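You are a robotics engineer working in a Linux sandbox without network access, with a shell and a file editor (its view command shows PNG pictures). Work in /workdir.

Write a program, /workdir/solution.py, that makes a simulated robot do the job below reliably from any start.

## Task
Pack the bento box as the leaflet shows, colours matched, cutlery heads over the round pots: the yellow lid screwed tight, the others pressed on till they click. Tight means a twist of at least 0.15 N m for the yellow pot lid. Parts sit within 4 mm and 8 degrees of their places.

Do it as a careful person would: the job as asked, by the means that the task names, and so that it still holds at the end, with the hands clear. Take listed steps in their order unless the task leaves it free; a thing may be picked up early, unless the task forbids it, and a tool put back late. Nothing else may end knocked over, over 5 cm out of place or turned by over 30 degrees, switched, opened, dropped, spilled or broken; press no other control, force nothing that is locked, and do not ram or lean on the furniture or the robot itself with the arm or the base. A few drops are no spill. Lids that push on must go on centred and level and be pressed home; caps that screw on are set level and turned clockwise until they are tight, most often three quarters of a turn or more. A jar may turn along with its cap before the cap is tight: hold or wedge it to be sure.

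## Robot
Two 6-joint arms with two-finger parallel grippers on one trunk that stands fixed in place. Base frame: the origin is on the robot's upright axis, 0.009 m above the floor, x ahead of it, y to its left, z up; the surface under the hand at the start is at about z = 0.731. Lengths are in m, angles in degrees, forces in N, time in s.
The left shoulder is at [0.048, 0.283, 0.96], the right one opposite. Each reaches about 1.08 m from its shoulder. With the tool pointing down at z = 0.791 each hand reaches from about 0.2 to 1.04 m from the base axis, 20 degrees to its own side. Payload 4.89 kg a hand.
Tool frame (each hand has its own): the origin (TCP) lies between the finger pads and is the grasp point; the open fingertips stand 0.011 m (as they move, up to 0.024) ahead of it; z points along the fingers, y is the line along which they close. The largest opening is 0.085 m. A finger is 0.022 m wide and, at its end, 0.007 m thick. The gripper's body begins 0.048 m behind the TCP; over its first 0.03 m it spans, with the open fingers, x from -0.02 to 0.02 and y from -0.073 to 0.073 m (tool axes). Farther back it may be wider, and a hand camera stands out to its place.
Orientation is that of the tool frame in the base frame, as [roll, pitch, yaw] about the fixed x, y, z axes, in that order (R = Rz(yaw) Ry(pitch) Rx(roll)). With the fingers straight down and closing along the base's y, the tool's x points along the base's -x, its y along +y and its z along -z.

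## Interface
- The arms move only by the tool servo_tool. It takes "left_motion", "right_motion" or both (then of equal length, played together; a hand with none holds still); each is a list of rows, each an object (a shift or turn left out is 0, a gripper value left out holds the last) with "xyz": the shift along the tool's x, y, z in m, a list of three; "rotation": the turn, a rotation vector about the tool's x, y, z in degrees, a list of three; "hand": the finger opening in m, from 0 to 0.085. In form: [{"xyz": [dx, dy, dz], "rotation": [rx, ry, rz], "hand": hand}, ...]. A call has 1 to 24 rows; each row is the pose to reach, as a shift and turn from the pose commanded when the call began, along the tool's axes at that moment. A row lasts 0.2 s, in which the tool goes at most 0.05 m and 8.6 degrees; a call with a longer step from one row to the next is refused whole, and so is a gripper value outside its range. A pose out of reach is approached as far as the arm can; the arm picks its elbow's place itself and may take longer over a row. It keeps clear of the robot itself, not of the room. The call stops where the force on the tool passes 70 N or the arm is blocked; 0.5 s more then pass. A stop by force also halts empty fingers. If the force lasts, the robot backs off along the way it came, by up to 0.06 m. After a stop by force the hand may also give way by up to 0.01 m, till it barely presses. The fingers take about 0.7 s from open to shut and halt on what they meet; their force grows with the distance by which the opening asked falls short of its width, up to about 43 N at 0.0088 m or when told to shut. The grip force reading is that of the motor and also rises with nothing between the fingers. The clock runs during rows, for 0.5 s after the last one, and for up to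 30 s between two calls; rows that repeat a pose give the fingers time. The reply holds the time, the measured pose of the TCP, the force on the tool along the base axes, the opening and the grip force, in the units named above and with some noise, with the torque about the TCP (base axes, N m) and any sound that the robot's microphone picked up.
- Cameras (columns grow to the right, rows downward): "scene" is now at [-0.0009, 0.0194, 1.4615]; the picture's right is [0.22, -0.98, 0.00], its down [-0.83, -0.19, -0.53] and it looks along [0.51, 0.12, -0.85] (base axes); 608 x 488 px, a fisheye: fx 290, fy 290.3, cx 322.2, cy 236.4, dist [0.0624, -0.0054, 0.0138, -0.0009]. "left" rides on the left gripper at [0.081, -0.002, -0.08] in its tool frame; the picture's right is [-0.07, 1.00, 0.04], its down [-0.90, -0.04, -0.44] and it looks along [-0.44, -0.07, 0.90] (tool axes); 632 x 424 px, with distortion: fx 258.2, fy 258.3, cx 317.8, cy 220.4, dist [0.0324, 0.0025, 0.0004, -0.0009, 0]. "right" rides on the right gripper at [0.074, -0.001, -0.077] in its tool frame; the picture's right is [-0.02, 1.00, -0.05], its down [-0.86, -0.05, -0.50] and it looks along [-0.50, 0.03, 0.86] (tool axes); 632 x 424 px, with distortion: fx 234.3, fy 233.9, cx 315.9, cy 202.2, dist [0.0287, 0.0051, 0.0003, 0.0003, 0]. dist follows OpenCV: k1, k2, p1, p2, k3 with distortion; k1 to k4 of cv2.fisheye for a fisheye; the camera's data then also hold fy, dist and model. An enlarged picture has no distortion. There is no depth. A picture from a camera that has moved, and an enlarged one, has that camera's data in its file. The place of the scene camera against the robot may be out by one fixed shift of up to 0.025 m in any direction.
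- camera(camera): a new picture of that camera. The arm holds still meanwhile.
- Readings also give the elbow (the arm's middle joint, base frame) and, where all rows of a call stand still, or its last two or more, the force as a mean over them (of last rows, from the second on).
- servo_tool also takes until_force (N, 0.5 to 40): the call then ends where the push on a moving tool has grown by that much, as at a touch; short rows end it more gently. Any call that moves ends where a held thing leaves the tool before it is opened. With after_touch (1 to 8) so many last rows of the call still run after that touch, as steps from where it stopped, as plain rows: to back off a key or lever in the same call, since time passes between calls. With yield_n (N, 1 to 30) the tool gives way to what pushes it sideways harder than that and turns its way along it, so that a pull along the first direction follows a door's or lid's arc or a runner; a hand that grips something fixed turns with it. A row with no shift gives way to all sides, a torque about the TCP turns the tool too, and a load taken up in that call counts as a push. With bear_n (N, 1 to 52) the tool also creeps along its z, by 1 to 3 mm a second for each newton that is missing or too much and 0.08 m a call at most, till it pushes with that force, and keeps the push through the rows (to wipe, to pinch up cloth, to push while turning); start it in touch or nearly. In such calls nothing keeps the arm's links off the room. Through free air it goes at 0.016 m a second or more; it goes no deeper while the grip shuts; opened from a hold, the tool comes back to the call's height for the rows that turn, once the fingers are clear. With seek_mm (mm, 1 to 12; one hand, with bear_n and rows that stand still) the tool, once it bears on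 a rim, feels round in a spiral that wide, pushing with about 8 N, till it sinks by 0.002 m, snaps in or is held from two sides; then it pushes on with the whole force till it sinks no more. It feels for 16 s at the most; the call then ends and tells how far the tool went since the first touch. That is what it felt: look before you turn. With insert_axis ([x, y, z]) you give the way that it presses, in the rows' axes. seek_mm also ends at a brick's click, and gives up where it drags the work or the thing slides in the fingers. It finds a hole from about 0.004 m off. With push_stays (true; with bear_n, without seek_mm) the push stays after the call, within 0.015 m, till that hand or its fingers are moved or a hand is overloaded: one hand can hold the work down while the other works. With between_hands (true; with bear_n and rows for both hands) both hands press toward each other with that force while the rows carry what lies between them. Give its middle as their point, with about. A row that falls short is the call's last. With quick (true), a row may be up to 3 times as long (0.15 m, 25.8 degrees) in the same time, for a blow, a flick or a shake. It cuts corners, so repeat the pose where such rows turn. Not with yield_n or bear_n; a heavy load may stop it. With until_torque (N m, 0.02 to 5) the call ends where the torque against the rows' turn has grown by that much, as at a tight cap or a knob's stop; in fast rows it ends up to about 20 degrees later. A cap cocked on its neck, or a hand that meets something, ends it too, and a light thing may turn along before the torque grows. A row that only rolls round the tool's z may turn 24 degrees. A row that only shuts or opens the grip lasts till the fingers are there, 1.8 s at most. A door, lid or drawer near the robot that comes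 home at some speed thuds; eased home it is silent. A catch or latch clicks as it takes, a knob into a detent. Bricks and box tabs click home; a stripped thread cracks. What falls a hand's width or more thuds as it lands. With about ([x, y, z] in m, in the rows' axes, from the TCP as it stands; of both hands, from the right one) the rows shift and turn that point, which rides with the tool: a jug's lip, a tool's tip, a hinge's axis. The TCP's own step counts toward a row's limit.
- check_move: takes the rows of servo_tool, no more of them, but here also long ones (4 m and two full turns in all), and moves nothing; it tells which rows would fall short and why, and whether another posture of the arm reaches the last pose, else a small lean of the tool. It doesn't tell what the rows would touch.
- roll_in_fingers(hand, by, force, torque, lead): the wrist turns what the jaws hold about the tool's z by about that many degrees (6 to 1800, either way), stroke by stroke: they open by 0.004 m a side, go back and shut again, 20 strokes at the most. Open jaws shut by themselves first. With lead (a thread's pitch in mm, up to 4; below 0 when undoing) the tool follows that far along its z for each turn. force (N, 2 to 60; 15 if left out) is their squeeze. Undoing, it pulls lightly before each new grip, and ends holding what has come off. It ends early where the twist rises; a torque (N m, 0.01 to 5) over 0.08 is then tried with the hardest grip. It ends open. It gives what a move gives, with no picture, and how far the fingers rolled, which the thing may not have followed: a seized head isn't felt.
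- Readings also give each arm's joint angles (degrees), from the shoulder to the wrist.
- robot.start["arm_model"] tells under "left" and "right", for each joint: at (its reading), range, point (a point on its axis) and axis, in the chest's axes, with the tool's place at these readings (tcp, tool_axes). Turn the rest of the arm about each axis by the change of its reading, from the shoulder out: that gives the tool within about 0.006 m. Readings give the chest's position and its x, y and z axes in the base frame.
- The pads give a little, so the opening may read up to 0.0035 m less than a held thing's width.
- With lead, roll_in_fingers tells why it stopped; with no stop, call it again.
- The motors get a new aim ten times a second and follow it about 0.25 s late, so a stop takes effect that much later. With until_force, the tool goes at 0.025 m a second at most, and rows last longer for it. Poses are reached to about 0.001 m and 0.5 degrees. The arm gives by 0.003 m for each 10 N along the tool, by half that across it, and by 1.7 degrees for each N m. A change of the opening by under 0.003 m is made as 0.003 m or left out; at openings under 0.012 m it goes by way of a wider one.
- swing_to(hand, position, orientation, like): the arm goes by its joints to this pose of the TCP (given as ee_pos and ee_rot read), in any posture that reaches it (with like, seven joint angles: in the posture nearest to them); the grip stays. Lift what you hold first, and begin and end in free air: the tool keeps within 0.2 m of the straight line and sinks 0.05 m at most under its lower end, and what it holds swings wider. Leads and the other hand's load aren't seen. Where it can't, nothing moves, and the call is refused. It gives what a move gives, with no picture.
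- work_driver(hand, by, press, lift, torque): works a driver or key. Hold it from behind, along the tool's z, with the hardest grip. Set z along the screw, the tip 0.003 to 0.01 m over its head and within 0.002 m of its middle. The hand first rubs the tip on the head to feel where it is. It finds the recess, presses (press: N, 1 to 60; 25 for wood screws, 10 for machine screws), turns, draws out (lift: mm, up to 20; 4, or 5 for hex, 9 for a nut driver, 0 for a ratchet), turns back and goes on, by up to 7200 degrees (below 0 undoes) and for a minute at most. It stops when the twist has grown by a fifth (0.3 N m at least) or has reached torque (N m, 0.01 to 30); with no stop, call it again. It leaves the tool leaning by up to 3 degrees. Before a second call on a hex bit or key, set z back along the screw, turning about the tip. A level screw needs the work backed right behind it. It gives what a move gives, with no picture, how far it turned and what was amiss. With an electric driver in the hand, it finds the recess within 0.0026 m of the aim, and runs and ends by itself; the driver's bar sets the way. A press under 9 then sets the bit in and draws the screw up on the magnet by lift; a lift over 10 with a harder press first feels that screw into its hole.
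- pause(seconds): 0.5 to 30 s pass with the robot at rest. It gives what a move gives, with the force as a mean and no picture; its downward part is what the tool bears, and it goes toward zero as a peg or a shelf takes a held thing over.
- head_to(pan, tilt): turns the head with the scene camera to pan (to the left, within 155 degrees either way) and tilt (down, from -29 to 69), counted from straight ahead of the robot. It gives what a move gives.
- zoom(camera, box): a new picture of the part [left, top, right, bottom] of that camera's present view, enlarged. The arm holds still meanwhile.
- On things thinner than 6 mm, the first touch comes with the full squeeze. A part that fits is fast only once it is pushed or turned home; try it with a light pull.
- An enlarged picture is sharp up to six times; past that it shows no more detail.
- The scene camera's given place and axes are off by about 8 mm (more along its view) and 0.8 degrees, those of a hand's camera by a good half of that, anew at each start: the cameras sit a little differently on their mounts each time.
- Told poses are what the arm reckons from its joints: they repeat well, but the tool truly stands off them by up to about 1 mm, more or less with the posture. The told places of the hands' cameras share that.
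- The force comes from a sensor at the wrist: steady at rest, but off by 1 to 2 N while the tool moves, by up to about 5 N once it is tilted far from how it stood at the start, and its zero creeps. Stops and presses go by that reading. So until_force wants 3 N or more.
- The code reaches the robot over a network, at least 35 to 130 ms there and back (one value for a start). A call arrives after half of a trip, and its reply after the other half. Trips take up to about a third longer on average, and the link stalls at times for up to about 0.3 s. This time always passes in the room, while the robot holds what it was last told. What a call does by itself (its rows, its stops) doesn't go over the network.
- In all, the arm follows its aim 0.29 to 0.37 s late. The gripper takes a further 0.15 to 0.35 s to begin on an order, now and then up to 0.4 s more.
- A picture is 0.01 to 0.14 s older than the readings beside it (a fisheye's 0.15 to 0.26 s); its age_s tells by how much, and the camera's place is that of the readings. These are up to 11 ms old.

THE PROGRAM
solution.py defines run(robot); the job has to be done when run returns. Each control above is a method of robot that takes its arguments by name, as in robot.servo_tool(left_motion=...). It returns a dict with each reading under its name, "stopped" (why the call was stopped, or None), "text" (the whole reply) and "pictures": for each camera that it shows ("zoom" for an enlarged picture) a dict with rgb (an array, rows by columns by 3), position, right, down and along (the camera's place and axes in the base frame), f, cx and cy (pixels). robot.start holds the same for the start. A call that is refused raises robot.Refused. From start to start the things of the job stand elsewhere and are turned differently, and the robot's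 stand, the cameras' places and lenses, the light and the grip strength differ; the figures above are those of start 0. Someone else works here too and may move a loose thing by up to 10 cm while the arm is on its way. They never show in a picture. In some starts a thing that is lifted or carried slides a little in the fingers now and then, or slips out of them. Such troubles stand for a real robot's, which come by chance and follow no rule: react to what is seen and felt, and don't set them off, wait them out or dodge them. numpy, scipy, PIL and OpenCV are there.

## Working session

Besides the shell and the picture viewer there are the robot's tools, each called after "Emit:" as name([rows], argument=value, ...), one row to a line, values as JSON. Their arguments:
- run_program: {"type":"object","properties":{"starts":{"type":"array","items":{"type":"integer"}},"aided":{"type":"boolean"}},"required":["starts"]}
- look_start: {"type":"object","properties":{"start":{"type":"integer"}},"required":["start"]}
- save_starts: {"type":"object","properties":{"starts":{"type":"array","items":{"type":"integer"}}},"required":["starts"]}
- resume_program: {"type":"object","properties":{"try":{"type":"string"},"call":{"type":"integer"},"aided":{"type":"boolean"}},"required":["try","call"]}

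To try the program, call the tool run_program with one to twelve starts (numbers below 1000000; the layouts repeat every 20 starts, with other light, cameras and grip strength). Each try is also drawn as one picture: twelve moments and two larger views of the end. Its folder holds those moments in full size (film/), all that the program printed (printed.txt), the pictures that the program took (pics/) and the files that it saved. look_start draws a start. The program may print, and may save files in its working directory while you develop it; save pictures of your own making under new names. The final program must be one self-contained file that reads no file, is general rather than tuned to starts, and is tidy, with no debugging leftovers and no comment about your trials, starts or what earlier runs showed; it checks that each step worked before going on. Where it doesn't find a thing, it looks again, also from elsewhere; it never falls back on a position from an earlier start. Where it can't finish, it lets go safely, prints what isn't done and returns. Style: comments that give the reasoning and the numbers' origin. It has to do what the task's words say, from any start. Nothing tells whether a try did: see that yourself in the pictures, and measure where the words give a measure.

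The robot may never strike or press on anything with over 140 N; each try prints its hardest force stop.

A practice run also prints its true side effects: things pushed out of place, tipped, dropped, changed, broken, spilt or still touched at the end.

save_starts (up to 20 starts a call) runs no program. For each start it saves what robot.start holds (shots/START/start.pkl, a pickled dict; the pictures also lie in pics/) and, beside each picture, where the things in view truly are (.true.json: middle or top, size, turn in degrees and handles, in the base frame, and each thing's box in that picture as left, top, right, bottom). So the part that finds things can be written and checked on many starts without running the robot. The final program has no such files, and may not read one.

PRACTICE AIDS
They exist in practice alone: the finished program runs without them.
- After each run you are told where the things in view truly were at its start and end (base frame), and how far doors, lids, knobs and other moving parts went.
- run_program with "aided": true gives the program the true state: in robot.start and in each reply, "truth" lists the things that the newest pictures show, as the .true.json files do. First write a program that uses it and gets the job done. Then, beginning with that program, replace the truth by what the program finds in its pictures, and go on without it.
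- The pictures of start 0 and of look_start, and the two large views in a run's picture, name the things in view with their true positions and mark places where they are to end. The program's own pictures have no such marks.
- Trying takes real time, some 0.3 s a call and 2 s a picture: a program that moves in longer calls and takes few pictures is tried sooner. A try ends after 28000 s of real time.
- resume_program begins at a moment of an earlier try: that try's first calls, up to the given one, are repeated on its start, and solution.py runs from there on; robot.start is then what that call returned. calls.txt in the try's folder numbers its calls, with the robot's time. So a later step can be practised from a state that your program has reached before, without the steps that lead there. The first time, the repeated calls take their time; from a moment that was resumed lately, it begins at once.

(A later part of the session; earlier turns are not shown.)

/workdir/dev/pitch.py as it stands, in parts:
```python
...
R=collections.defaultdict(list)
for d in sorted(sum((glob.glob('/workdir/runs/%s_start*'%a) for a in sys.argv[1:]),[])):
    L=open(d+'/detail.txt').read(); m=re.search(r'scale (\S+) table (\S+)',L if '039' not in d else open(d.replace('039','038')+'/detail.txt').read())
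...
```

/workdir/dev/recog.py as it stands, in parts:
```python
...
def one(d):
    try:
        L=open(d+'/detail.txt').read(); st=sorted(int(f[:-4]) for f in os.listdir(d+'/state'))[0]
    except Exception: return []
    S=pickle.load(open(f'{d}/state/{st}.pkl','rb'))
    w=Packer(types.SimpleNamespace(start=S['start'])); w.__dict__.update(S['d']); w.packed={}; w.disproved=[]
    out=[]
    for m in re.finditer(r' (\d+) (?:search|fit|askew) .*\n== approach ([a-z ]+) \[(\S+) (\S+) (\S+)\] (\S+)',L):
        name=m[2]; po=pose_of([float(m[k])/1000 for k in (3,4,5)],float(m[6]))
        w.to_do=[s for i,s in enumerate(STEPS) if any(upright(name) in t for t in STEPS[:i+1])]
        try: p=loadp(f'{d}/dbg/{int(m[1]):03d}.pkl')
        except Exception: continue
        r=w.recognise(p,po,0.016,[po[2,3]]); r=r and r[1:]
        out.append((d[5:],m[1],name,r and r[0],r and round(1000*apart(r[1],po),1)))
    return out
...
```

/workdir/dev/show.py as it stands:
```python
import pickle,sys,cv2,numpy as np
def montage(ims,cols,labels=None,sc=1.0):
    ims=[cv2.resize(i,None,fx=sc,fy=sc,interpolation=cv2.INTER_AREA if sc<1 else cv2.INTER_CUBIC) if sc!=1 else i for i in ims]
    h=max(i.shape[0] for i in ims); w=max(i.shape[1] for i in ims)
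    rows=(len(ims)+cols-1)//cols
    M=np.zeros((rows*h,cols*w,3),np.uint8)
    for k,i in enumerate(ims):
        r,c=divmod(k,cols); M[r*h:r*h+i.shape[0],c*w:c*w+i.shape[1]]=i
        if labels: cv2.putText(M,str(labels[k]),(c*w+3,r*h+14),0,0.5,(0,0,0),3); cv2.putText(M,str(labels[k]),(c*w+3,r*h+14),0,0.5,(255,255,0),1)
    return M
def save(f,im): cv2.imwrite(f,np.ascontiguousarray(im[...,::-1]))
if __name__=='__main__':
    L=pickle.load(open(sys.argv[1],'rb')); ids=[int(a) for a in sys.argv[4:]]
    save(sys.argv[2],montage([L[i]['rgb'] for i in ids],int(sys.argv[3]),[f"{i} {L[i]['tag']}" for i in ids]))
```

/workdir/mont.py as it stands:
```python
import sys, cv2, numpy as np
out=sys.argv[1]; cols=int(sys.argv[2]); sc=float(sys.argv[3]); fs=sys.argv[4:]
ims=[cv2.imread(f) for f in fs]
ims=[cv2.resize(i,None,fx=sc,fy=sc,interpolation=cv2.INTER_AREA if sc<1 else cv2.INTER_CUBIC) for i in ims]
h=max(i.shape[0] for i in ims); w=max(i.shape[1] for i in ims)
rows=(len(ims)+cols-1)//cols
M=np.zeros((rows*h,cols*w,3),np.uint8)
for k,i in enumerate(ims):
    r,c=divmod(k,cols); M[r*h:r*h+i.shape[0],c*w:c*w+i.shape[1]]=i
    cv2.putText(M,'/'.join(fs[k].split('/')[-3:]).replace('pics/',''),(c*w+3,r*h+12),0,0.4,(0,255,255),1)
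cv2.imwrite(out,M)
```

Emit:
run_program(starts=[195,196,197,198,199,200,206,207,209,210,211,212])

```text
start 195: the program ran to its end; ended at 1022 s after 567 calls; force stops 0; side effects: none; picture: runs/068_start195/film.png
truly, at the start (base frame, m): bento box middle [0.645, 0.052, 0.772], turned 83.0 degrees; ice pack middle [0.413, 0.005, 0.757], turned 128.0 degrees; divider middle [0.398, -0.168, 0.762], turned -86.0 degrees; divider middle [0.361, -0.171, 0.762], turned -86.0 degrees; lettuce tub middle [0.558, -0.218, 0.754], turned 81.0 degrees; mince tub middle [0.513, -0.323, 0.754], turned 19.0 degrees; salsa pot middle [0.634, -0.113, 0.754], turned -5.0 degrees; dressing pot middle [0.521, -0.113, 0.754], turned -144.0 degrees; travel fork middle [0.396, 0.225, 0.739], turned -86.0 degrees; travel spoon middle [0.492, 0.502, 0.739], turned 10.0 degrees; cutlery rest middle [0.504, 0.336, 0.741], turned -102.0 degrees; green tub lid middle [0.684, -0.399, 0.74], turned 75.0 degrees; brown tub lid middle [0.322, -0.37, 0.74], turned -54.0 degrees; red pot lid middle [0.711, -0.241, 0.74], turned -42.0 degrees; yellow pot lid middle [0.501, -0.422, 0.74], turned -98.0 degrees; bento lid middle [0.681, 0.332, 0.753], turned -100.0 degrees
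truly, at the end (base frame, m): bento box middle [0.645, 0.052, 0.772], turned 83.0 degrees; ice pack middle [0.644, 0.052, 0.761], turned 83.0 degrees; travel spoon middle [0.66, 0.05, 0.797], turned 83.0 degrees; cutlery rest middle [0.646, 0.051, 0.791], turned 83.0 degrees; bento lid middle [0.645, 0.052, 0.82], turned -97.0 degrees
the brown lid has to be set down for another grasp; trying again
The bento box is packed and shut.

start 196: the program ran to its end; ended at 955 s after 523 calls; force stops 0; side effects: none; picture: runs/068_start196/film.png
truly, at the start (base frame, m): bento box middle [0.516, 0.04, 0.768], turned 79.0 degrees; ice pack middle [0.667, -0.011, 0.754], turned -172.0 degrees; divider middle [0.641, -0.17, 0.759], turned 97.0 degrees; divider middle [0.678, -0.166, 0.759], turned 97.0 degrees; lettuce tub middle [0.388, -0.132, 0.751], turned -82.0 degrees; mince tub middle [0.846, -0.26, 0.751], turned -160.0 degrees; salsa pot middle [0.556, -0.26, 0.751], turned -98.0 degrees; dressing pot middle [0.454, -0.427, 0.751], turned 109.0 degrees; travel fork middle [0.389, 0.484, 0.736], turned -70.0 degrees; travel spoon middle [0.396, 0.198, 0.736], turned -84.0 degrees; cutlery rest middle [0.486, 0.314, 0.738], turned -95.0 degrees; green tub lid middle [0.484, -0.185, 0.737], turned -103.0 degrees; brown tub lid middle [0.674, -0.33, 0.737], turned -47.0 degrees; red pot lid middle [0.507, -0.354, 0.737], turned -93.0 degrees; yellow pot lid middle [0.58, -0.177, 0.737], turned -151.0 degrees; bento lid middle [0.663, 0.387, 0.75], turned -94.0 degrees
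truly, at the end (base frame, m): bento box middle [0.517, 0.041, 0.768], turned 79.0 degrees; ice pack middle [0.518, 0.041, 0.758], turned -101.0 degrees; bento lid middle [0.517, 0.041, 0.815], turned -101.0 degrees
The bento box is packed and shut.

start 197: the program ran to its end; ended at 981 s after 567 calls; force stops 0; side effects: none; picture: runs/068_start197/film.png
truly, at the start (base frame, m): bento box middle [0.604, -0.027, 0.784], turned -8.0 degrees; ice pack middle [0.39, -0.081, 0.77], turned -143.0 degrees; divider middle [0.638, -0.278, 0.775], turned 122.0 degrees; divider middle [0.67, -0.259, 0.775], turned 122.0 degrees; lettuce tub middle [0.517, -0.269, 0.767], turned -78.0 degrees; mince tub middle [0.326, -0.298, 0.767], turned -48.0 degrees; salsa pot middle [0.483, -0.44, 0.767], turned 44.0 degrees; dressing pot middle [0.361, -0.424, 0.767], turned -156.0 degrees; travel fork middle [0.375, 0.35, 0.752], turned 78.0 degrees; travel spoon middle [0.33, 0.104, 0.752], turned -89.0 degrees; cutlery rest middle [0.461, 0.242, 0.754], turned -98.0 degrees; green tub lid middle [0.568, -0.393, 0.753], turned -85.0 degrees; brown tub lid middle [0.41, -0.268, 0.753], turned -65.0 degrees; red pot lid middle [0.559, -0.578, 0.753], turned -57.0 degrees; yellow pot lid middle [0.766, -0.399, 0.753], turned -86.0 degrees; bento lid middle [0.658, 0.295, 0.766], turned 163.0 degrees
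truly, at the end (base frame, m): bento box middle [0.607, -0.026, 0.784], turned -7.0 degrees; ice pack middle [0.607, -0.027, 0.774], turned -7.0 degrees; divider middle [0.668, -0.035, 0.774], turned 173.0 degrees; divider middle [0.548, -0.018, 0.774], turned 172.0 degrees; lettuce tub middle [0.553, 0.025, 0.771], turned -7.0 degrees; travel fork middle [0.608, -0.013, 0.809], turned -8.0 degrees; cutlery rest middle [0.607, -0.026, 0.803], turned -8.0 degrees; green tub lid middle [0.553, 0.025, 0.788], turned -8.0 degrees; brown tub lid middle [0.542, -0.062, 0.788], turned -7.0 degrees; yellow pot lid middle [0.662, -0.077, 0.788], turned 80.0 degrees; bento lid middle [0.607, -0.026, 0.831], turned 173.0 degrees
the ice pack is no longer where it was seen; trying again
the spoon is not seen in its place; trying again
The bento box is packed and shut.

start 198: the program ran to its end; ended at 934 s after 535 calls; force stops 0; side effects: none; picture: runs/068_start198/film.png
truly, at the start (base frame, m): bento box middle [0.584, 0.051, 0.776], turned -3.0 degrees; ice pack middle [0.299, 0.088, 0.762], turned 175.0 degrees; divider middle [0.369, -0.16, 0.762], turned 88.0 degrees; divider middle [0.425, -0.145, 0.767], turned 89.0 degrees; lettuce tub middle [0.477, -0.071, 0.759], turned -16.0 degrees; mince tub middle [0.537, -0.16, 0.759], turned -61.0 degrees; salsa pot middle [0.505, -0.339, 0.759], turned 162.0 degrees; dressing pot middle [0.495, -0.26, 0.759], turned -136.0 degrees; travel fork middle [0.318, 0.411, 0.745], turned 99.0 degrees; travel spoon middle [0.343, 0.185, 0.745], turned 98.0 degrees; cutlery rest middle [0.418, 0.112, 0.747], turned 96.0 degrees; green tub lid middle [0.694, -0.116, 0.746], turned -150.0 degrees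; brown tub lid middle [0.409, -0.263, 0.746], turned -154.0 degrees; red pot lid middle [0.691, -0.347, 0.746], turned 36.0 degrees; yellow pot lid middle [0.331, -0.119, 0.746], turned -92.0 degrees; bento lid middle [0.576, 0.387, 0.758], turned 61.0 degrees
truly, at the end (base frame, m): bento box middle [0.586, 0.052, 0.776], turned -2.0 degrees; ice pack middle [0.586, 0.051, 0.766], turned 178.0 degrees; divider middle [0.642, 0.049, 0.766], turned -2.0 degrees; divider middle [0.53, 0.055, 0.766], turned -3.0 degrees; lettuce tub middle [0.53, 0.096, 0.763], turned -2.0 degrees; mince tub middle [0.527, 0.013, 0.763], turned -2.0 degrees; salsa pot middle [0.645, 0.091, 0.763], turned -110.0 degrees; dressing pot middle [0.642, 0.009, 0.763], turned -52.0 degrees; travel fork middle [0.586, 0.065, 0.799], turned -2.0 degrees; travel spoon middle [0.584, 0.037, 0.799], turned -2.0 degrees; cutlery rest middle [0.586, 0.052, 0.794], turned -2.0 degrees; green tub lid middle [0.53, 0.096, 0.779], turned 178.0 degrees; brown tub lid middle [0.527, 0.013, 0.779], turned 177.0 degrees; red pot lid middle [0.645, 0.091, 0.779], turned 124.0 degrees; yellow pot lid middle [0.642, 0.009, 0.779], turned -97.0 degrees; bento lid middle [0.586, 0.052, 0.82], turned -2.0 degrees
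the fork has to be set down for another grasp; trying again
The bento box is packed and shut.

start 199: the program ran to its end; ended at 1029 s after 455 calls; force stops 0; side effects: none; picture: runs/068_start199/film.png
truly, at the start (base frame, m): bento box middle [0.533, -0.032, 0.774], turned -116.0 degrees; ice pack middle [0.37, -0.041, 0.76], turned 7.0 degrees; divider middle [0.601, -0.225, 0.765], turned 105.0 degrees; divider middle [0.641, -0.227, 0.765], turned 105.0 degrees; lettuce tub middle [0.671, -0.099, 0.757], turned -119.0 degrees; mince tub middle [0.384, -0.485, 0.757], turned 168.0 degrees; salsa pot middle [0.43, -0.588, 0.757], turned 99.0 degrees; dressing pot middle [0.833, -0.335, 0.757], turned -148.0 degrees; travel fork middle [0.351, 0.167, 0.742], turned -57.0 degrees; travel spoon middle [0.328, 0.404, 0.742], turned 95.0 degrees; cutlery rest middle [0.408, 0.275, 0.745], turned -85.0 degrees; green tub lid middle [0.444, -0.356, 0.743], turned -140.0 degrees; brown tub lid middle [0.389, -0.223, 0.743], turned 94.0 degrees; red pot lid middle [0.67, -0.335, 0.743], turned -152.0 degrees; yellow pot lid middle [0.665, -0.444, 0.743], turned -54.0 degrees; bento lid middle [0.62, 0.329, 0.756], turned 111.0 degrees
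truly, at the end (base frame, m): bento box middle [0.533, -0.031, 0.774], turned -116.0 degrees; ice pack middle [0.537, -0.005, 0.786], turned 154.0 degrees; divider middle [0.601, -0.225, 0.765], turned 105.0 degrees; divider middle [0.641, -0.227, 0.765], turned 105.0 degrees; lettuce tub middle [0.671, -0.099, 0.757], turned -119.0 degrees; mince tub middle [0.384, -0.485, 0.757], turned 168.0 degrees; salsa pot middle [0.43, -0.588, 0.757], turned 99.0 degrees; dressing pot middle [0.833, -0.335, 0.757], turned -148.0 degrees; travel fork middle [0.351, 0.167, 0.742], turned -57.0 degrees; travel spoon middle [0.328, 0.404, 0.742], turned 95.0 degrees; cutlery rest middle [0.408, 0.275, 0.745], turned -85.0 degrees; green tub lid middle [0.444, -0.356, 0.743], turned -140.0 degrees; brown tub lid middle [0.389, -0.223, 0.743], turned 94.0 degrees; red pot lid middle [0.67, -0.335, 0.743], turned -152.0 degrees; yellow pot lid middle [0.665, -0.444, 0.743], turned -54.0 degrees; bento lid middle [0.62, 0.329, 0.756], turned 111.0 degrees
the ice pack slipped in the fingers; trying again
the ice pack is not where it was seen; trying again
the fallen ice pack is not where it was seen; trying again
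the ice pack is not where it was seen; trying again
no ice pack is to be seen; trying again
no ice pack is to be seen; trying again
no ice pack is to be seen; trying again
no ice pack is to be seen; trying again
no ice pack is to be seen; trying again
no ice pack is to be seen; trying again
the ice pack is not where it was seen; trying again
Giving up: no ice pack is to be seen.  Not done: ice pack, divider, divider, lettuce tub, mince tub, salsa pot, dressing pot, green lid, brown lid, red lid, yellow lid, cutlery rest, spoon, fork, box lid.

start 200: the program ran to its end; ended at 999 s after 541 calls; force stops 0; side effects: none; picture: runs/068_start200/film.png
truly, at the start (base frame, m): bento box middle [0.504, 0.025, 0.769], turned -91.0 degrees; ice pack middle [0.371, -0.044, 0.754], turned 178.0 degrees; divider middle [0.541, -0.193, 0.76], turned 81.0 degrees; divider middle [0.578, -0.199, 0.76], turned 81.0 degrees; lettuce tub middle [0.671, -0.272, 0.751], turned 143.0 degrees; mince tub middle [0.34, -0.192, 0.751], turned -157.0 degrees; salsa pot middle [0.396, -0.312, 0.751], turned -88.0 degrees; dressing pot middle [0.668, -0.004, 0.751], turned 33.0 degrees; travel fork middle [0.345, 0.497, 0.736], turned -89.0 degrees; travel spoon middle [0.428, 0.261, 0.736], turned -77.0 degrees; cutlery rest middle [0.558, 0.434, 0.739], turned -11.0 degrees; green tub lid middle [0.474, -0.16, 0.737], turned -109.0 degrees; brown tub lid middle [0.717, -0.443, 0.737], turned 179.0 degrees; red pot lid middle [0.502, -0.358, 0.737], turned -173.0 degrees; yellow pot lid middle [0.54, -0.463, 0.737], turned -97.0 degrees; bento lid middle [0.598, 0.269, 0.75], turned 3.0 degrees
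truly, at the end (base frame, m): bento box middle [0.509, 0.027, 0.769], turned -91.0 degrees; divider middle [0.51, 0.088, 0.758], turned 88.0 degrees; divider middle [0.506, -0.034, 0.758], turned 90.0 degrees; lettuce tub middle [0.555, 0.088, 0.755], turned -91.0 degrees; dressing pot middle [0.463, -0.034, 0.755], turned 20.0 degrees; travel spoon middle [0.495, 0.026, 0.795], turned -91.0 degrees; cutlery rest middle [0.509, 0.027, 0.789], turned -91.0 degrees; green tub lid middle [0.555, 0.088, 0.773], turned -91.0 degrees; bento lid middle [0.509, 0.027, 0.817], turned 89.0 degrees
the red lid is no longer where it was seen; trying again
The bento box is packed and shut.

start 206: the program ran to its end; ended at 920 s after 510 calls; force stops 0; side effects: none; picture: runs/068_start206/film.png
truly, at the start (base frame, m): bento box middle [0.564, -0.009, 0.77], turned -90.0 degrees; ice pack middle [0.454, 0.148, 0.756], turned 88.0 degrees; divider middle [0.508, -0.247, 0.761], turned -155.0 degrees; divider middle [0.492, -0.213, 0.761], turned -155.0 degrees; lettuce tub middle [0.603, -0.234, 0.752], turned -93.0 degrees; mince tub middle [0.579, -0.315, 0.752], turned 175.0 degrees; salsa pot middle [0.707, -0.177, 0.752], turned 45.0 degrees; dressing pot middle [0.37, -0.462, 0.752], turned 55.0 degrees; travel fork middle [0.37, 0.03, 0.737], turned 94.0 degrees; travel spoon middle [0.449, 0.419, 0.737], turned 107.0 degrees; cutlery rest middle [0.677, 0.179, 0.74], turned 159.0 degrees; green tub lid middle [0.71, -0.287, 0.738], turned 26.0 degrees; brown tub lid middle [0.436, -0.337, 0.738], turned -151.0 degrees; red pot lid middle [0.649, -0.445, 0.738], turned 166.0 degrees; yellow pot lid middle [0.569, -0.567, 0.738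], turned -114.0 degrees; bento lid middle [0.638, 0.421, 0.751], turned 122.0 degrees
truly, at the end (base frame, m): bento box middle [0.566, -0.007, 0.77], turned -90.0 degrees; ice pack middle [0.567, -0.007, 0.76], turned 90.0 degrees; salsa pot middle [0.611, -0.068, 0.757], turned 45.0 degrees; travel spoon middle [0.552, -0.007, 0.796], turned -90.0 degrees; cutlery rest middle [0.567, -0.007, 0.79], turned -90.0 degrees; bento lid middle [0.566, -0.007, 0.818], turned 90.0 degrees; divider rack middle [0.5, -0.23, 0.742], turned 25.0 degrees
The bento box is packed and shut.

start 207: the program ran to its end; ended at 1005 s after 538 calls; force stops 0; side effects: none; picture: runs/068_start207/film.png
truly, at the start (base frame, m): bento box middle [0.543, 0.033, 0.785], turned 168.0 degrees; ice pack middle [0.355, 0.044, 0.77], turned 168.0 degrees; divider middle [0.352, -0.171, 0.776], turned -39.0 degrees; divider middle [0.329, -0.199, 0.776], turned -39.0 degrees; lettuce tub middle [0.55, -0.159, 0.767], turned 96.0 degrees; mince tub middle [0.717, -0.188, 0.767], turned -68.0 degrees; salsa pot middle [0.339, -0.429, 0.767], turned 164.0 degrees; dressing pot middle [0.43, -0.31, 0.767], turned -25.0 degrees; travel fork middle [0.343, 0.447, 0.753], turned -92.0 degrees; travel spoon middle [0.345, 0.263, 0.753], turned -104.0 degrees; cutlery rest middle [0.44, 0.3, 0.755], turned -91.0 degrees; green tub lid middle [0.53, -0.308, 0.754], turned 78.0 degrees; brown tub lid middle [0.454, -0.16, 0.754], turned -10.0 degrees; red pot lid middle [0.629, -0.287, 0.754], turned -143.0 degrees; yellow pot lid middle [0.619, -0.413, 0.754], turned 4.0 degrees; bento lid middle [0.588, 0.308, 0.766], turned -98.0 degrees
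truly, at the end (base frame, m): bento box middle [0.545, 0.032, 0.785], turned 168.0 degrees; ice pack middle [0.546, 0.033, 0.775], turned 168.0 degrees; divider middle [0.488, 0.045, 0.775], turned -12.0 degrees; divider middle [0.603, 0.019, 0.775], turned -13.0 degrees; lettuce tub middle [0.594, -0.023, 0.771], turned 168.0 degrees; mince tub middle [0.613, 0.062, 0.771], turned -12.0 degrees; dressing pot middle [0.497, 0.088, 0.771], turned 53.0 degrees; travel fork middle [0.542, 0.019, 0.81], turned 168.0 degrees; travel spoon middle [0.547, 0.046, 0.81], turned 168.0 degrees; cutlery rest middle [0.545, 0.032, 0.804], turned 168.0 degrees; green tub lid middle [0.594, -0.023, 0.788], turned -12.0 degrees; brown tub lid middle [0.613, 0.062, 0.788], turned -13.0 degrees; red pot lid middle [0.477, 0.002, 0.788], turned -65.0 degrees; yellow pot lid middle [0.497, 0.088, 0.788], turned -40.0 degrees; bento lid middle [0.545, 0.032, 0.832], turned 168.0 degrees
the salsa pot has to be set down for another grasp; trying again
The bento box is packed and shut.

start 209: the program ran to its end; ended at 1307 s after 752 calls; force stops 0; side effects: none; picture: runs/068_start209/film.png
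truly, at the start (base frame, m): bento box middle [0.649, -0.123, 0.771], turned -98.0 degrees; ice pack middle [0.48, 0.03, 0.758], turned -161.0 degrees; divider middle [0.463, -0.553, 0.763], turned -74.0 degrees; divider middle [0.431, -0.562, 0.763], turned -74.0 degrees; lettuce tub middle [0.784, -0.225, 0.755], turned -91.0 degrees; mince tub middle [0.699, -0.356, 0.755], turned -72.0 degrees; salsa pot middle [0.442, -0.354, 0.755], turned -75.0 degrees; dressing pot middle [0.705, -0.429, 0.755], turned 114.0 degrees; travel fork middle [0.459, -0.161, 0.742], turned -115.0 degrees; travel spoon middle [0.478, 0.338, 0.742], turned -81.0 degrees; cutlery rest middle [0.53, 0.232, 0.744], turned -116.0 degrees; green tub lid middle [0.519, -0.319, 0.743], turned 10.0 degrees; brown tub lid middle [0.541, -0.406, 0.743], turned -79.0 degrees; red pot lid middle [0.863, -0.432, 0.743], turned -157.0 degrees; yellow pot lid middle [0.593, -0.595, 0.743], turned -141.0 degrees; bento lid middle [0.736, 0.219, 0.754], turned -123.0 degrees
truly, at the end (base frame, m): bento box middle [0.655, -0.12, 0.771], turned -98.0 degrees; ice pack middle [0.655, -0.12, 0.762], turned -98.0 degrees; lettuce tub middle [0.702, -0.072, 0.759], turned -98.0 degrees; mince tub middle [0.623, -0.06, 0.759], turned 82.0 degrees; travel fork middle [0.667, -0.122, 0.794], turned -99.0 degrees; travel spoon middle [0.641, -0.119, 0.794], turned -99.0 degrees; cutlery rest middle [0.654, -0.12, 0.789], turned -98.0 degrees; red pot lid middle [0.685, -0.179, 0.775], turned 153.0 degrees; bento lid middle [0.655, -0.12, 0.814], turned -98.0 degrees; divider rack middle [0.447, -0.558, 0.746], turned 106.0 degrees
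the salsa pot is no longer where it was seen; trying again
the cutlery rest slipped in the fingers; trying again
the spoon is not seen in its place; trying again
the box lid slipped in the fingers; trying again
the box lid slipped in the fingers; trying again
The bento box is packed and shut.

start 210: the program ran to its end; ended at 995 s after 533 calls; force stops 0; side effects: none; picture: runs/068_start210/film.png
truly, at the start (base frame, m): bento box middle [0.481, 0.038, 0.787], turned -84.0 degrees; ice pack middle [0.326, 0.045, 0.772], turned -4.0 degrees; divider middle [0.509, -0.191, 0.777], turned 118.0 degrees; divider middle [0.543, -0.173, 0.777], turned 118.0 degrees; lettuce tub middle [0.637, -0.342, 0.769], turned -44.0 degrees; mince tub middle [0.264, -0.214, 0.769], turned -111.0 degrees; salsa pot middle [0.509, -0.462, 0.769], turned -159.0 degrees; dressing pot middle [0.324, -0.104, 0.769], turned -84.0 degrees; travel fork middle [0.361, 0.534, 0.753], turned 11.0 degrees; travel spoon middle [0.273, 0.128, 0.753], turned -99.0 degrees; cutlery rest middle [0.419, 0.305, 0.756], turned -58.0 degrees; green tub lid middle [0.537, -0.366, 0.754], turned -100.0 degrees; brown tub lid middle [0.383, -0.479, 0.754], turned -12.0 degrees; red pot lid middle [0.399, -0.304, 0.754], turned -135.0 degrees; yellow pot lid middle [0.354, -0.181, 0.754], turned -108.0 degrees; bento lid middle [0.614, 0.366, 0.768], turned 56.0 degrees
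truly, at the end (base frame, m): bento box middle [0.482, 0.039, 0.787], turned -83.0 degrees; ice pack middle [0.481, 0.039, 0.776], turned -82.0 degrees; divider middle [0.489, -0.023, 0.776], turned 98.0 degrees; divider middle [0.474, 0.101, 0.776], turned 97.0 degrees; lettuce tub middle [0.519, 0.108, 0.773], turned -83.0 degrees; salsa pot middle [0.535, -0.018, 0.773], turned -152.0 degrees; dressing pot middle [0.445, -0.029, 0.773], turned -78.0 degrees; cutlery rest middle [0.482, 0.04, 0.807], turned -83.0 degrees; green tub lid middle [0.519, 0.108, 0.791], turned 97.0 degrees; red pot lid middle [0.535, -0.018, 0.791], turned -128.0 degrees; yellow pot lid middle [0.445, -0.029, 0.791], turned 20.0 degrees; bento lid middle [0.482, 0.039, 0.836], turned -83.0 degrees; divider rack middle [0.526, -0.182, 0.758], turned -62.0 degrees
the yellow lid is no longer where it was seen; trying again
The bento box is packed and shut.

start 211: the program ran to its end; ended at 1235 s after 708 calls; force stops 0; side effects: none; picture: runs/068_start211/film.png
truly, at the start (base frame, m): bento box middle [0.571, 0.138, 0.783], turned 8.0 degrees; ice pack middle [0.347, 0.139, 0.768], turned -155.0 degrees; divider middle [0.573, -0.13, 0.774], turned 88.0 degrees; divider middle [0.613, -0.12, 0.774], turned 87.0 degrees; lettuce tub middle [0.511, -0.238, 0.765], turned 147.0 degrees; mince tub middle [0.382, -0.059, 0.765], turned 88.0 degrees; salsa pot middle [0.389, -0.35, 0.765], turned -16.0 degrees; dressing pot middle [0.661, -0.042, 0.765], turned -9.0 degrees; travel fork middle [0.278, 0.462, 0.749], turned -93.0 degrees; travel spoon middle [0.326, 0.314, 0.749], turned 99.0 degrees; cutlery rest middle [0.412, 0.426, 0.752], turned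 -88.0 degrees; green tub lid middle [0.359, -0.184, 0.75], turned 109.0 degrees; brown tub lid middle [0.492, -0.106, 0.75], turned 75.0 degrees; red pot lid middle [0.692, -0.205, 0.75], turned 78.0 degrees; yellow pot lid middle [0.464, -0.385, 0.75], turned -92.0 degrees; bento lid middle [0.589, 0.409, 0.764], turned -90.0 degrees
truly, at the end (base frame, m): bento box middle [0.568, 0.137, 0.783], turned 10.0 degrees; divider middle [0.505, 0.126, 0.772], turned 10.0 degrees; divider middle [0.63, 0.148, 0.772], turned 9.0 degrees; dressing pot middle [0.639, 0.102, 0.769], turned -101.0 degrees; cutlery rest middle [0.566, 0.136, 0.804], turned 10.0 degrees; bento lid middle [0.568, 0.137, 0.833], turned -171.0 degrees
the fork has to be set down for another grasp; trying again
the fork slipped in the fingers; trying again
the fork is not seen in its place; trying again
the overturned fork slipped in the fingers; trying again
the fork is not where it was seen; trying again
The bento box is packed and shut.

start 212: the program ran to its end; ended at 1062 s after 539 calls; force stops 0; side effects: none; picture: runs/068_start212/film.png
truly, at the start (base frame, m): bento box middle [0.62, 0.082, 0.77], turned 18.0 degrees; ice pack middle [0.41, -0.021, 0.755], turned 13.0 degrees; divider middle [0.502, -0.219, 0.76], turned 141.0 degrees; divider middle [0.526, -0.189, 0.76], turned 141.0 degrees; lettuce tub middle [0.649, -0.153, 0.751], turned -82.0 degrees; mince tub middle [0.564, -0.105, 0.751], turned 48.0 degrees; salsa pot middle [0.731, -0.116, 0.751], turned -93.0 degrees; dressing pot middle [0.72, -0.032, 0.751], turned 43.0 degrees; travel fork middle [0.393, 0.192, 0.736], turned -85.0 degrees; travel spoon middle [0.342,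 0.445, 0.736], turned 97.0 degrees; cutlery rest middle [0.469, 0.326, 0.738], turned -74.0 degrees; green tub lid middle [0.794, -0.189, 0.737], turned -148.0 degrees; brown tub lid middle [0.823, -0.364, 0.737], turned 2.0 degrees; red pot lid middle [0.609, -0.481, 0.737], turned 117.0 degrees; yellow pot lid middle [0.648, -0.257, 0.737], turned -103.0 degrees; bento lid middle [0.627, 0.4, 0.75], turned 99.0 degrees
truly, at the end (base frame, m): bento box middle [0.621, 0.083, 0.77], turned 19.0 degrees; dressing pot middle [0.697, 0.06, 0.756], turned 31.0 degrees; cutlery rest middle [0.621, 0.083, 0.79], turned 19.0 degrees; bento lid middle [0.621, 0.083, 0.819], turned -161.0 degrees
the spoon has to be set down for another grasp; trying again
The bento box is packed and shut.
```

```bash
cd /workdir && ls runs/068_start199/pics | grep png | sed -n 14,40p | tr '\n' ' '; sed -n 52,80p runs/068_start199/calls.txt | cut -c1-200 | tr '\n' ';'; ls runs/068_start199/film
```

```text
039_zoom.png 041_zoom.png 044_zoom.png 046_zoom.png 061_zoom.png 063_zoom.png 064_zoom.png 065_zoom.png 066_zoom.png 067_zoom.png 070_zoom.png 072_zoom.png 075_zoom.png 086_zoom.png 087_zoom.png 090_zoom.png 091_zoom.png 096_zoom.png 097_zoom.png 098_zoom.png 101_zoom.png 103_zoom.png 105_zoom.png 108_zoom.png 110_zoom.png 112_zoom.png 114_zoom.png 52 109.0 s zoom;53 143.1 s servo_tool;54 143.2 s zoom;55 144.9 s servo_tool;56 144.9 s zoom;57 146.7 s servo_tool;58 149.2 s servo_tool;59 149.2 s zoom;60 150.9 s servo_tool;61 152.4 s servo_tool;62 154.1 s servo_tool;63 156.3 s servo_tool;64 159.1 s servo_tool;65 160.2 s servo_tool;66 161.6 s servo_tool;67 163.9 s servo_tool;68 163.9 s zoom;69 164.5 s zoom;70 168.8 s servo_tool;71 168.9 s zoom;72 169.7 s zoom;73 172.2 s servo_tool;74 173.3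 s servo_tool;75 177.9 s servo_tool;76 178.0 s zoom;77 178.1 s zoom;78 178.1 s zoom;79 212.0 s servo_tool;80 212.1 s zoom;00_0s.png
01_25s.png
02_52s.png
03_91s.png
04_151s.png
05_212s.png
06_262s.png
07_362s.png
08_479s.png
09_679s.png
10_853s.png
11_1029s.png
```

View /workdir/runs/068_start199/film.png

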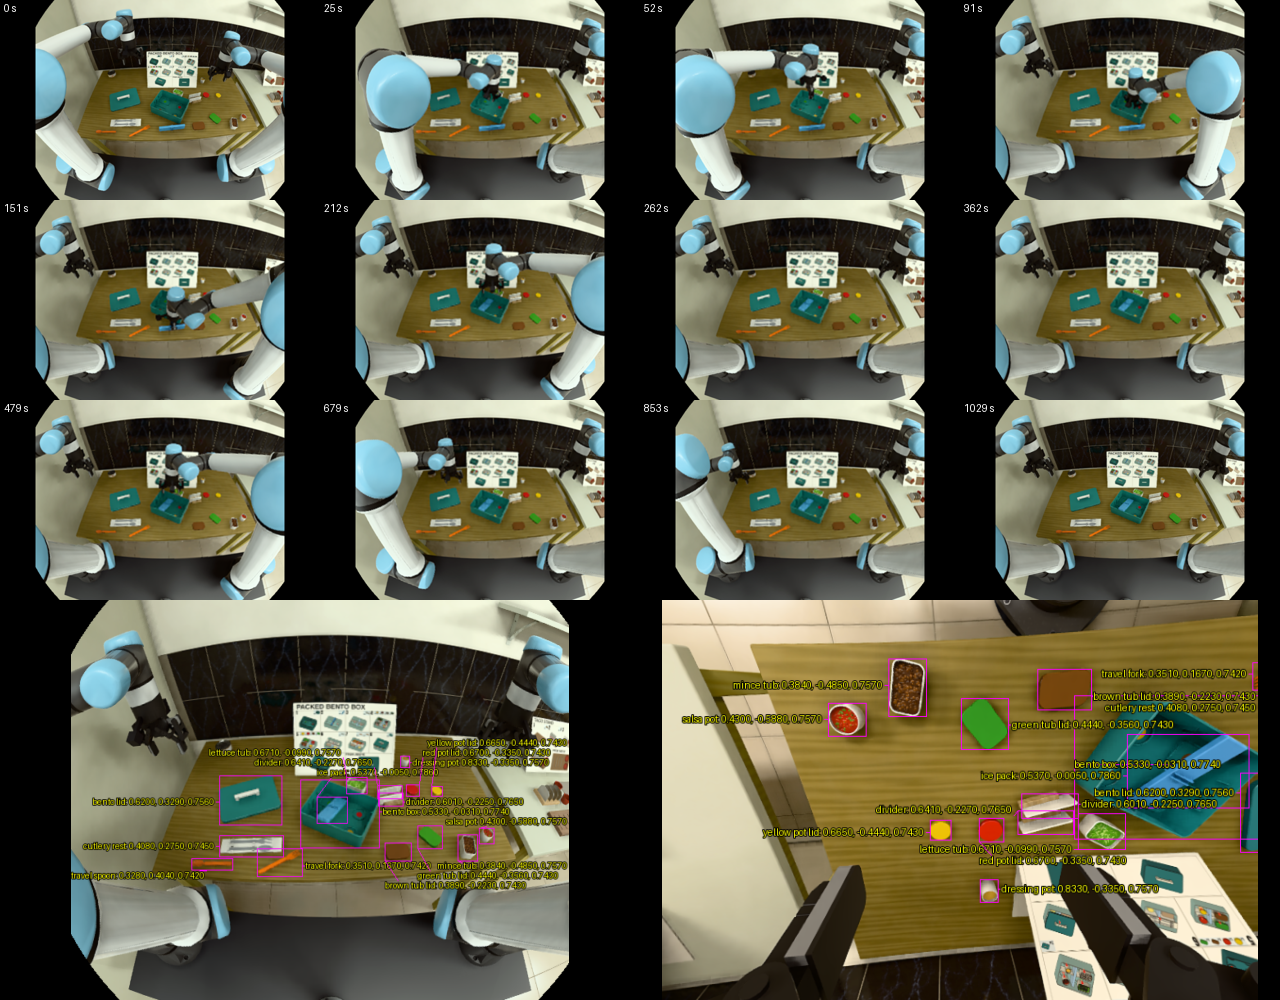

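```bash
cd /workdir; ls runs/068_start199/pics | grep png | sed -n 18,46p | tr '\n' ' '; cd runs/068_start199/pics; python3 /workdir/mont.py /tmp/m.png 3 0.65 $(ls *.png | awk -F_ '$1>=75 && $1<=105'); cat /workdir/dev/off.py | head -50
```

```text
061_zoom.png 063_zoom.png 064_zoom.png 065_zoom.png 066_zoom.png 067_zoom.png 070_zoom.png 072_zoom.png 075_zoom.png 086_zoom.png 087_zoom.png 090_zoom.png 091_zoom.png 096_zoom.png 097_zoom.png 098_zoom.png 101_zoom.png 103_zoom.png 105_zoom.png 108_zoom.png 110_zoom.png 112_zoom.png 114_zoom.png 117_zoom.png 119_zoom.png 121_zoom.png 124_zoom.png 127_zoom.png 129_zoom.png import pickle,sys,time,glob,numpy as np,cv2
src=''.join(open(f).read() for f in sorted(glob.glob('/workdir/src/[a-z]_*.py')))
exec(src,globals())
sys.path.insert(0,'/workdir/dev')
from show import montage,save
class Cam:
    def __init__(s,name,err): s.name=name; s.error=err
def load(path):
    D=pickle.load(open(path,'rb'))
    cams={n:Cam(n,e) for n,e in D['err'].items()}
    pics=[]
    for d in D['log']:
        p=Picture(d,cams[d['camera']]); p.data=d; pics.append(p)
        if 'clear' in d: p.clear=d['clear']
    return D,cams,pics
def draw(p,items,scale,im=None):
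    if im is None:
        im=(p.rgb*255).astype(np.uint8).copy()
        im[p.clear==0]=im[p.clear==0]*0.6+40
    for shape,pose in items:
        T=inverse(p.pose)@sized(pose,scale)
        pts,ac,c=shape.outline(inverse(T)[:3,3])
        for u,v in p.pixels(apply(T,pts[c])):
            if abs(u)<5000 and abs(v)<5000: cv2.circle(im,(int(u*16),int(v*16)),14,(255,0,255),-1,cv2.LINE_AA,4)
    return im
def loadp(path):
    D=pickle.load(open(path,'rb')); p=Picture(D['data'],Cam(D['camera'],D['err']))
    p.clear=np.unpackbits(D['clear'])[:p.clear.size].reshape(p.clear.shape); p.D=D
    return p
def f1(v,n=1): return '['+' '.join('%.*f'%(n,x) for x in np.ravel(v))+']'
```

View /tmp/m.png

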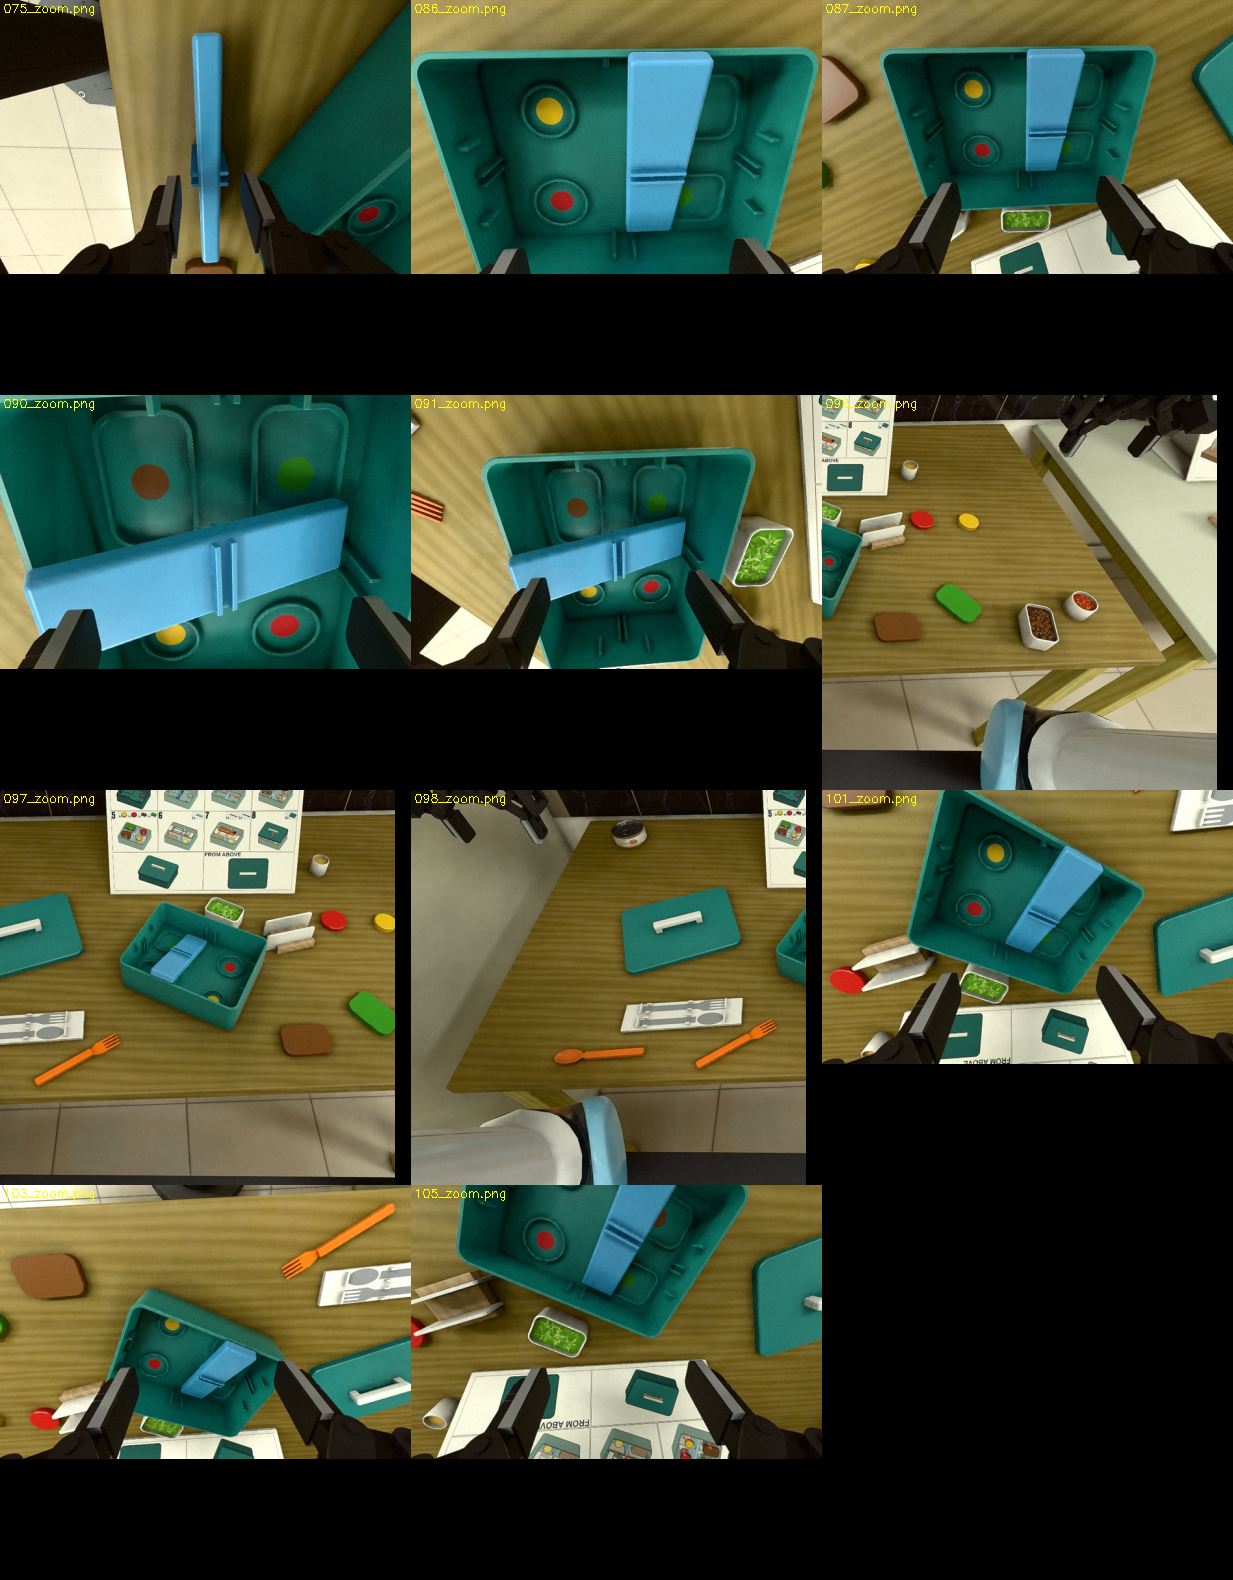

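```bash
cd /workdir && cat > dev/last.py <<'E'
# the last picture of each try that shows both pieces of cutlery on the rest
import sys,glob,cv2,numpy as np,os
ims=[]
for d in sorted(glob.glob('/workdir/runs/%s_start*'%sys.argv[1])):
    best=None
    for f in sorted(glob.glob(d+'/pics/*_zoom.png'),key=lambda f:int(os.path.basename(f).split('_')[0]))[::-1][:40]:
        im=cv2.imread(f); h=cv2.cvtColor(im,cv2.COLOR_BGR2HSV).astype(int)
        H,W=im.shape[:2]; c=h[H//8:H*7//8,W//3:2*W//3]
        o=((c[...,0]>4)&(c[...,0]<24)&(c[...,1]>170)&(c[...,2]>130)).mean(); t=((h[...,0]>76)&(h[...,0]<101)&(h[...,1]>70)).mean(); w=((c[...,1]<70)&(c[...,2]>120)).mean(); g=((h[...,0]>44)&(h[...,0]<71)&(h[...,1]>80)).mean()
        if o>0.06 and t>0.1 and w>0.08 and g>0.003: best=(f,im); break
    if best is None: continue
    f,im=best; s=min(400/im.shape[1],380/im.shape[0]); im=cv2.resize(im,None,fx=s,fy=s,interpolation=cv2.INTER_AREA)
    t=np.zeros((380,400,3),np.uint8); t[:im.shape[0],:im.shape[1]]=im
    cv2.putText(t,d[-3:]+' '+os.path.basename(f)[:-9],(4,16),0,0.55,(0,255,255),2); ims.append(t)
while len(ims)%4: ims.append(np.zeros_like(ims[0]))
cv2.imwrite('/tmp/m.png',np.vstack([np.hstack(ims[k:k+4]) for k in range(0,len(ims),4)]))
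E
python3 dev/last.py 068
```

```text
(no output)
```

View /tmp/m.png

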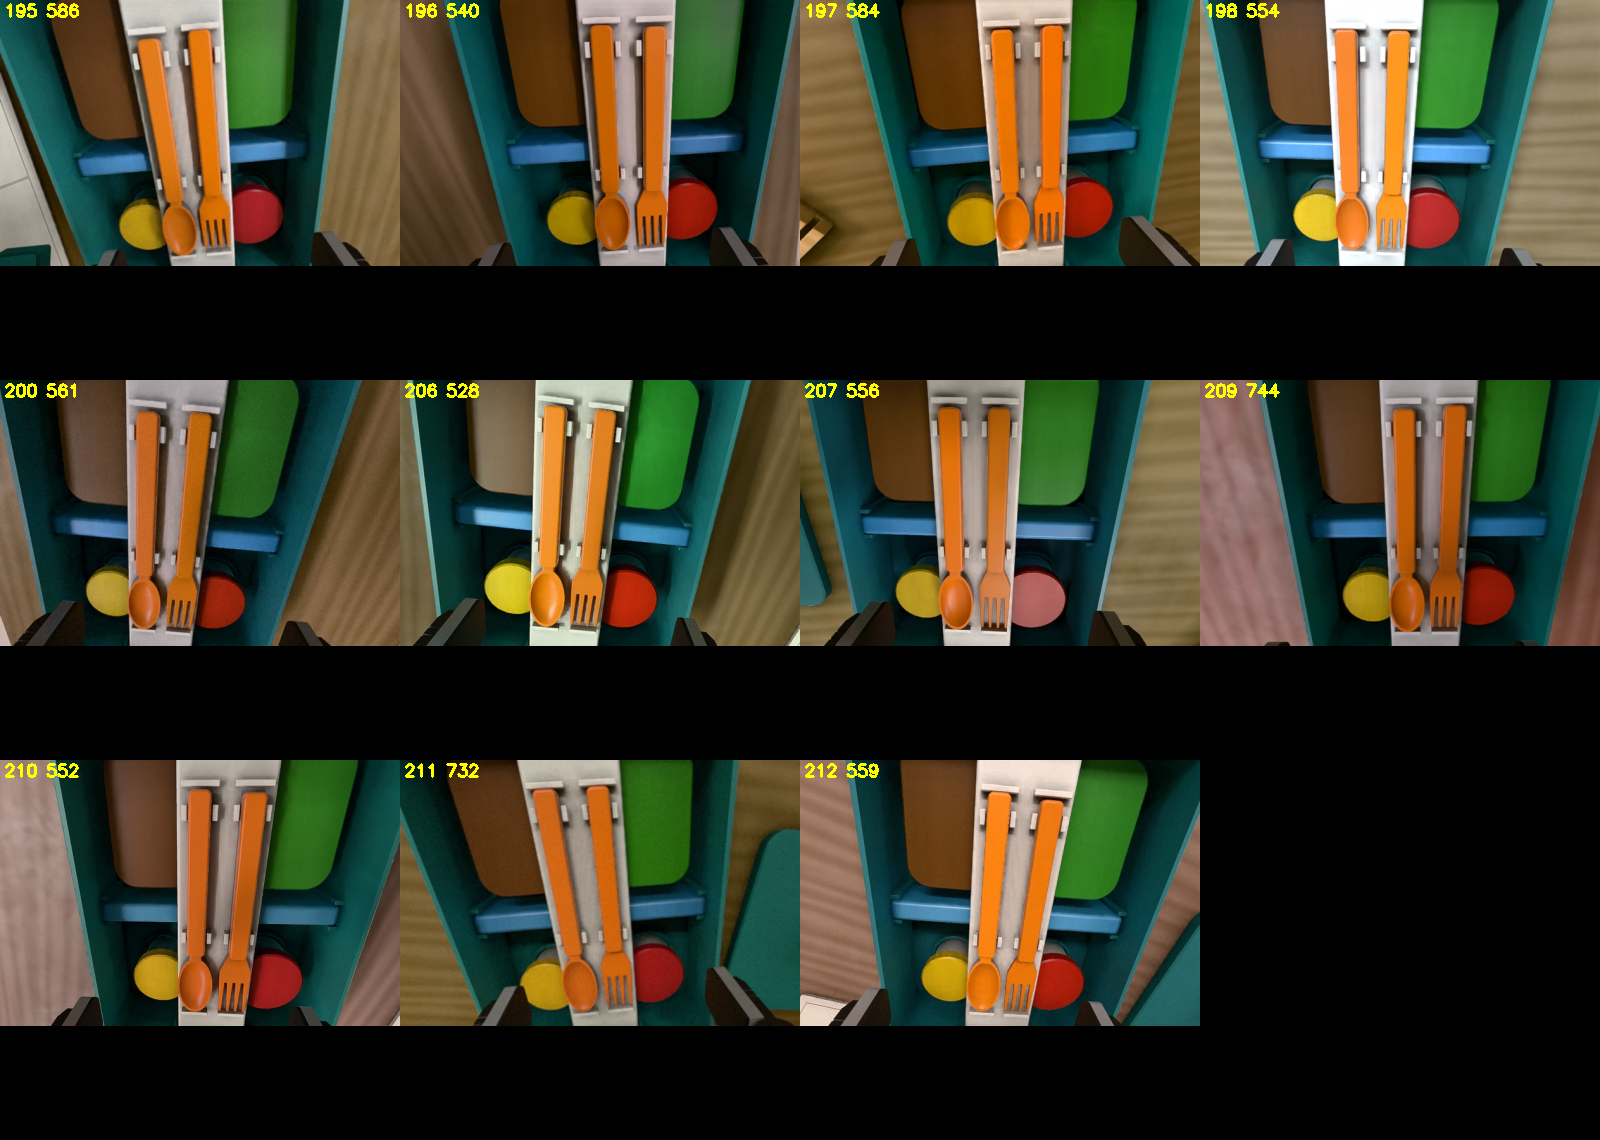

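```bash
cd /workdir; cp solution.py /tmp/solution_068_final.py; grep -H "left the tool" runs/0[3-6]*/detail.txt | grep -v "lift_off\|lean_on" | sed 's/runs\///; s/\/detail.txt//' | awk '{print $1,$3,$4, $(NF-12),$(NF-11),$(NF-10),$(NF-9),$(NF-8),$(NF-7)}' | cut -c1-140; grep -h "slipped" runs/0[4-6]*/printed.txt | sort | uniq -c
```

```text
031_start102:228 move<lift 7 held thing left the tool; the
031_start69:268 move<travel<find_box<sight 17 held thing left the tool; the
032_start103:497 move<travel<find_box<sight 14 held thing left the tool; the
032_start103:515 move<lift 7 held thing left the tool; the
032_start68:93 move<travel<find_box<sight 21 held thing left the tool; the
032_start68:326 move<lift 7 held thing left the tool; the
033_start12:163 move<lift 7 held thing left the tool; the
033_start12:384 move<lift 7 held thing left the tool; the
041_start31:192 move<travel<find_box<sight 17 held thing left the tool; the
048_start141:564 move<lift 12 held thing left the tool; the
049_start148:120 send<move<lift 7 held thing left the tool; the
049_start148:525 send<move<lift 7 held thing left the tool; the
049_start153:147 send<move<lift 6 held thing left the tool; the
049_start157:148 send<move<rise<lift 5 held thing left the tool; the
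049_start158:329 send<move<lift 7 held thing left the tool; the
049_start158:895 send<move<set_in 4 held thing left the tool; the
049_start162:63 send<move<lift 7 held thing left the tool; the
049_start162:267 send<move<travel<find_box 19 held thing left the tool; the
049_start165:328 send<move<lift 7 held thing left the tool; the
053_start158:308 send<move<travel<park 22 held thing left the tool; the
053_start158:322 send<move<travel<find_box 16 held thing left the tool; the
061_start169:218 move<lift 7 held thing left the tool; the
061_start172:390 move<travel<find_box 13 held thing left the tool; the
064_start194:407 move<rise<lift 5 held thing left the tool; the
064_start194:424 move<lift 7 held thing left the tool; the
      4 the box lid slipped in the fingers; trying again
      3 the cutlery rest slipped in the fingers; trying again
      1 the divider slipped in the fingers; trying again
      1 the fork slipped in the fingers; trying again
      3 the green lid slipped in the fingers; trying again
      3 the ice pack slipped in the fingers; trying again
      1 the lettuce tub slipped in the fingers; trying again
      1 the overturned fork slipped in the fingers; trying again
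      1 the red lid slipped in the fingers
      3 the salsa pot slipped in the fingers; trying again
      1 the yellow lid slipped in the fingers
      1 the yellow lid slipped in the fingers; trying again
```

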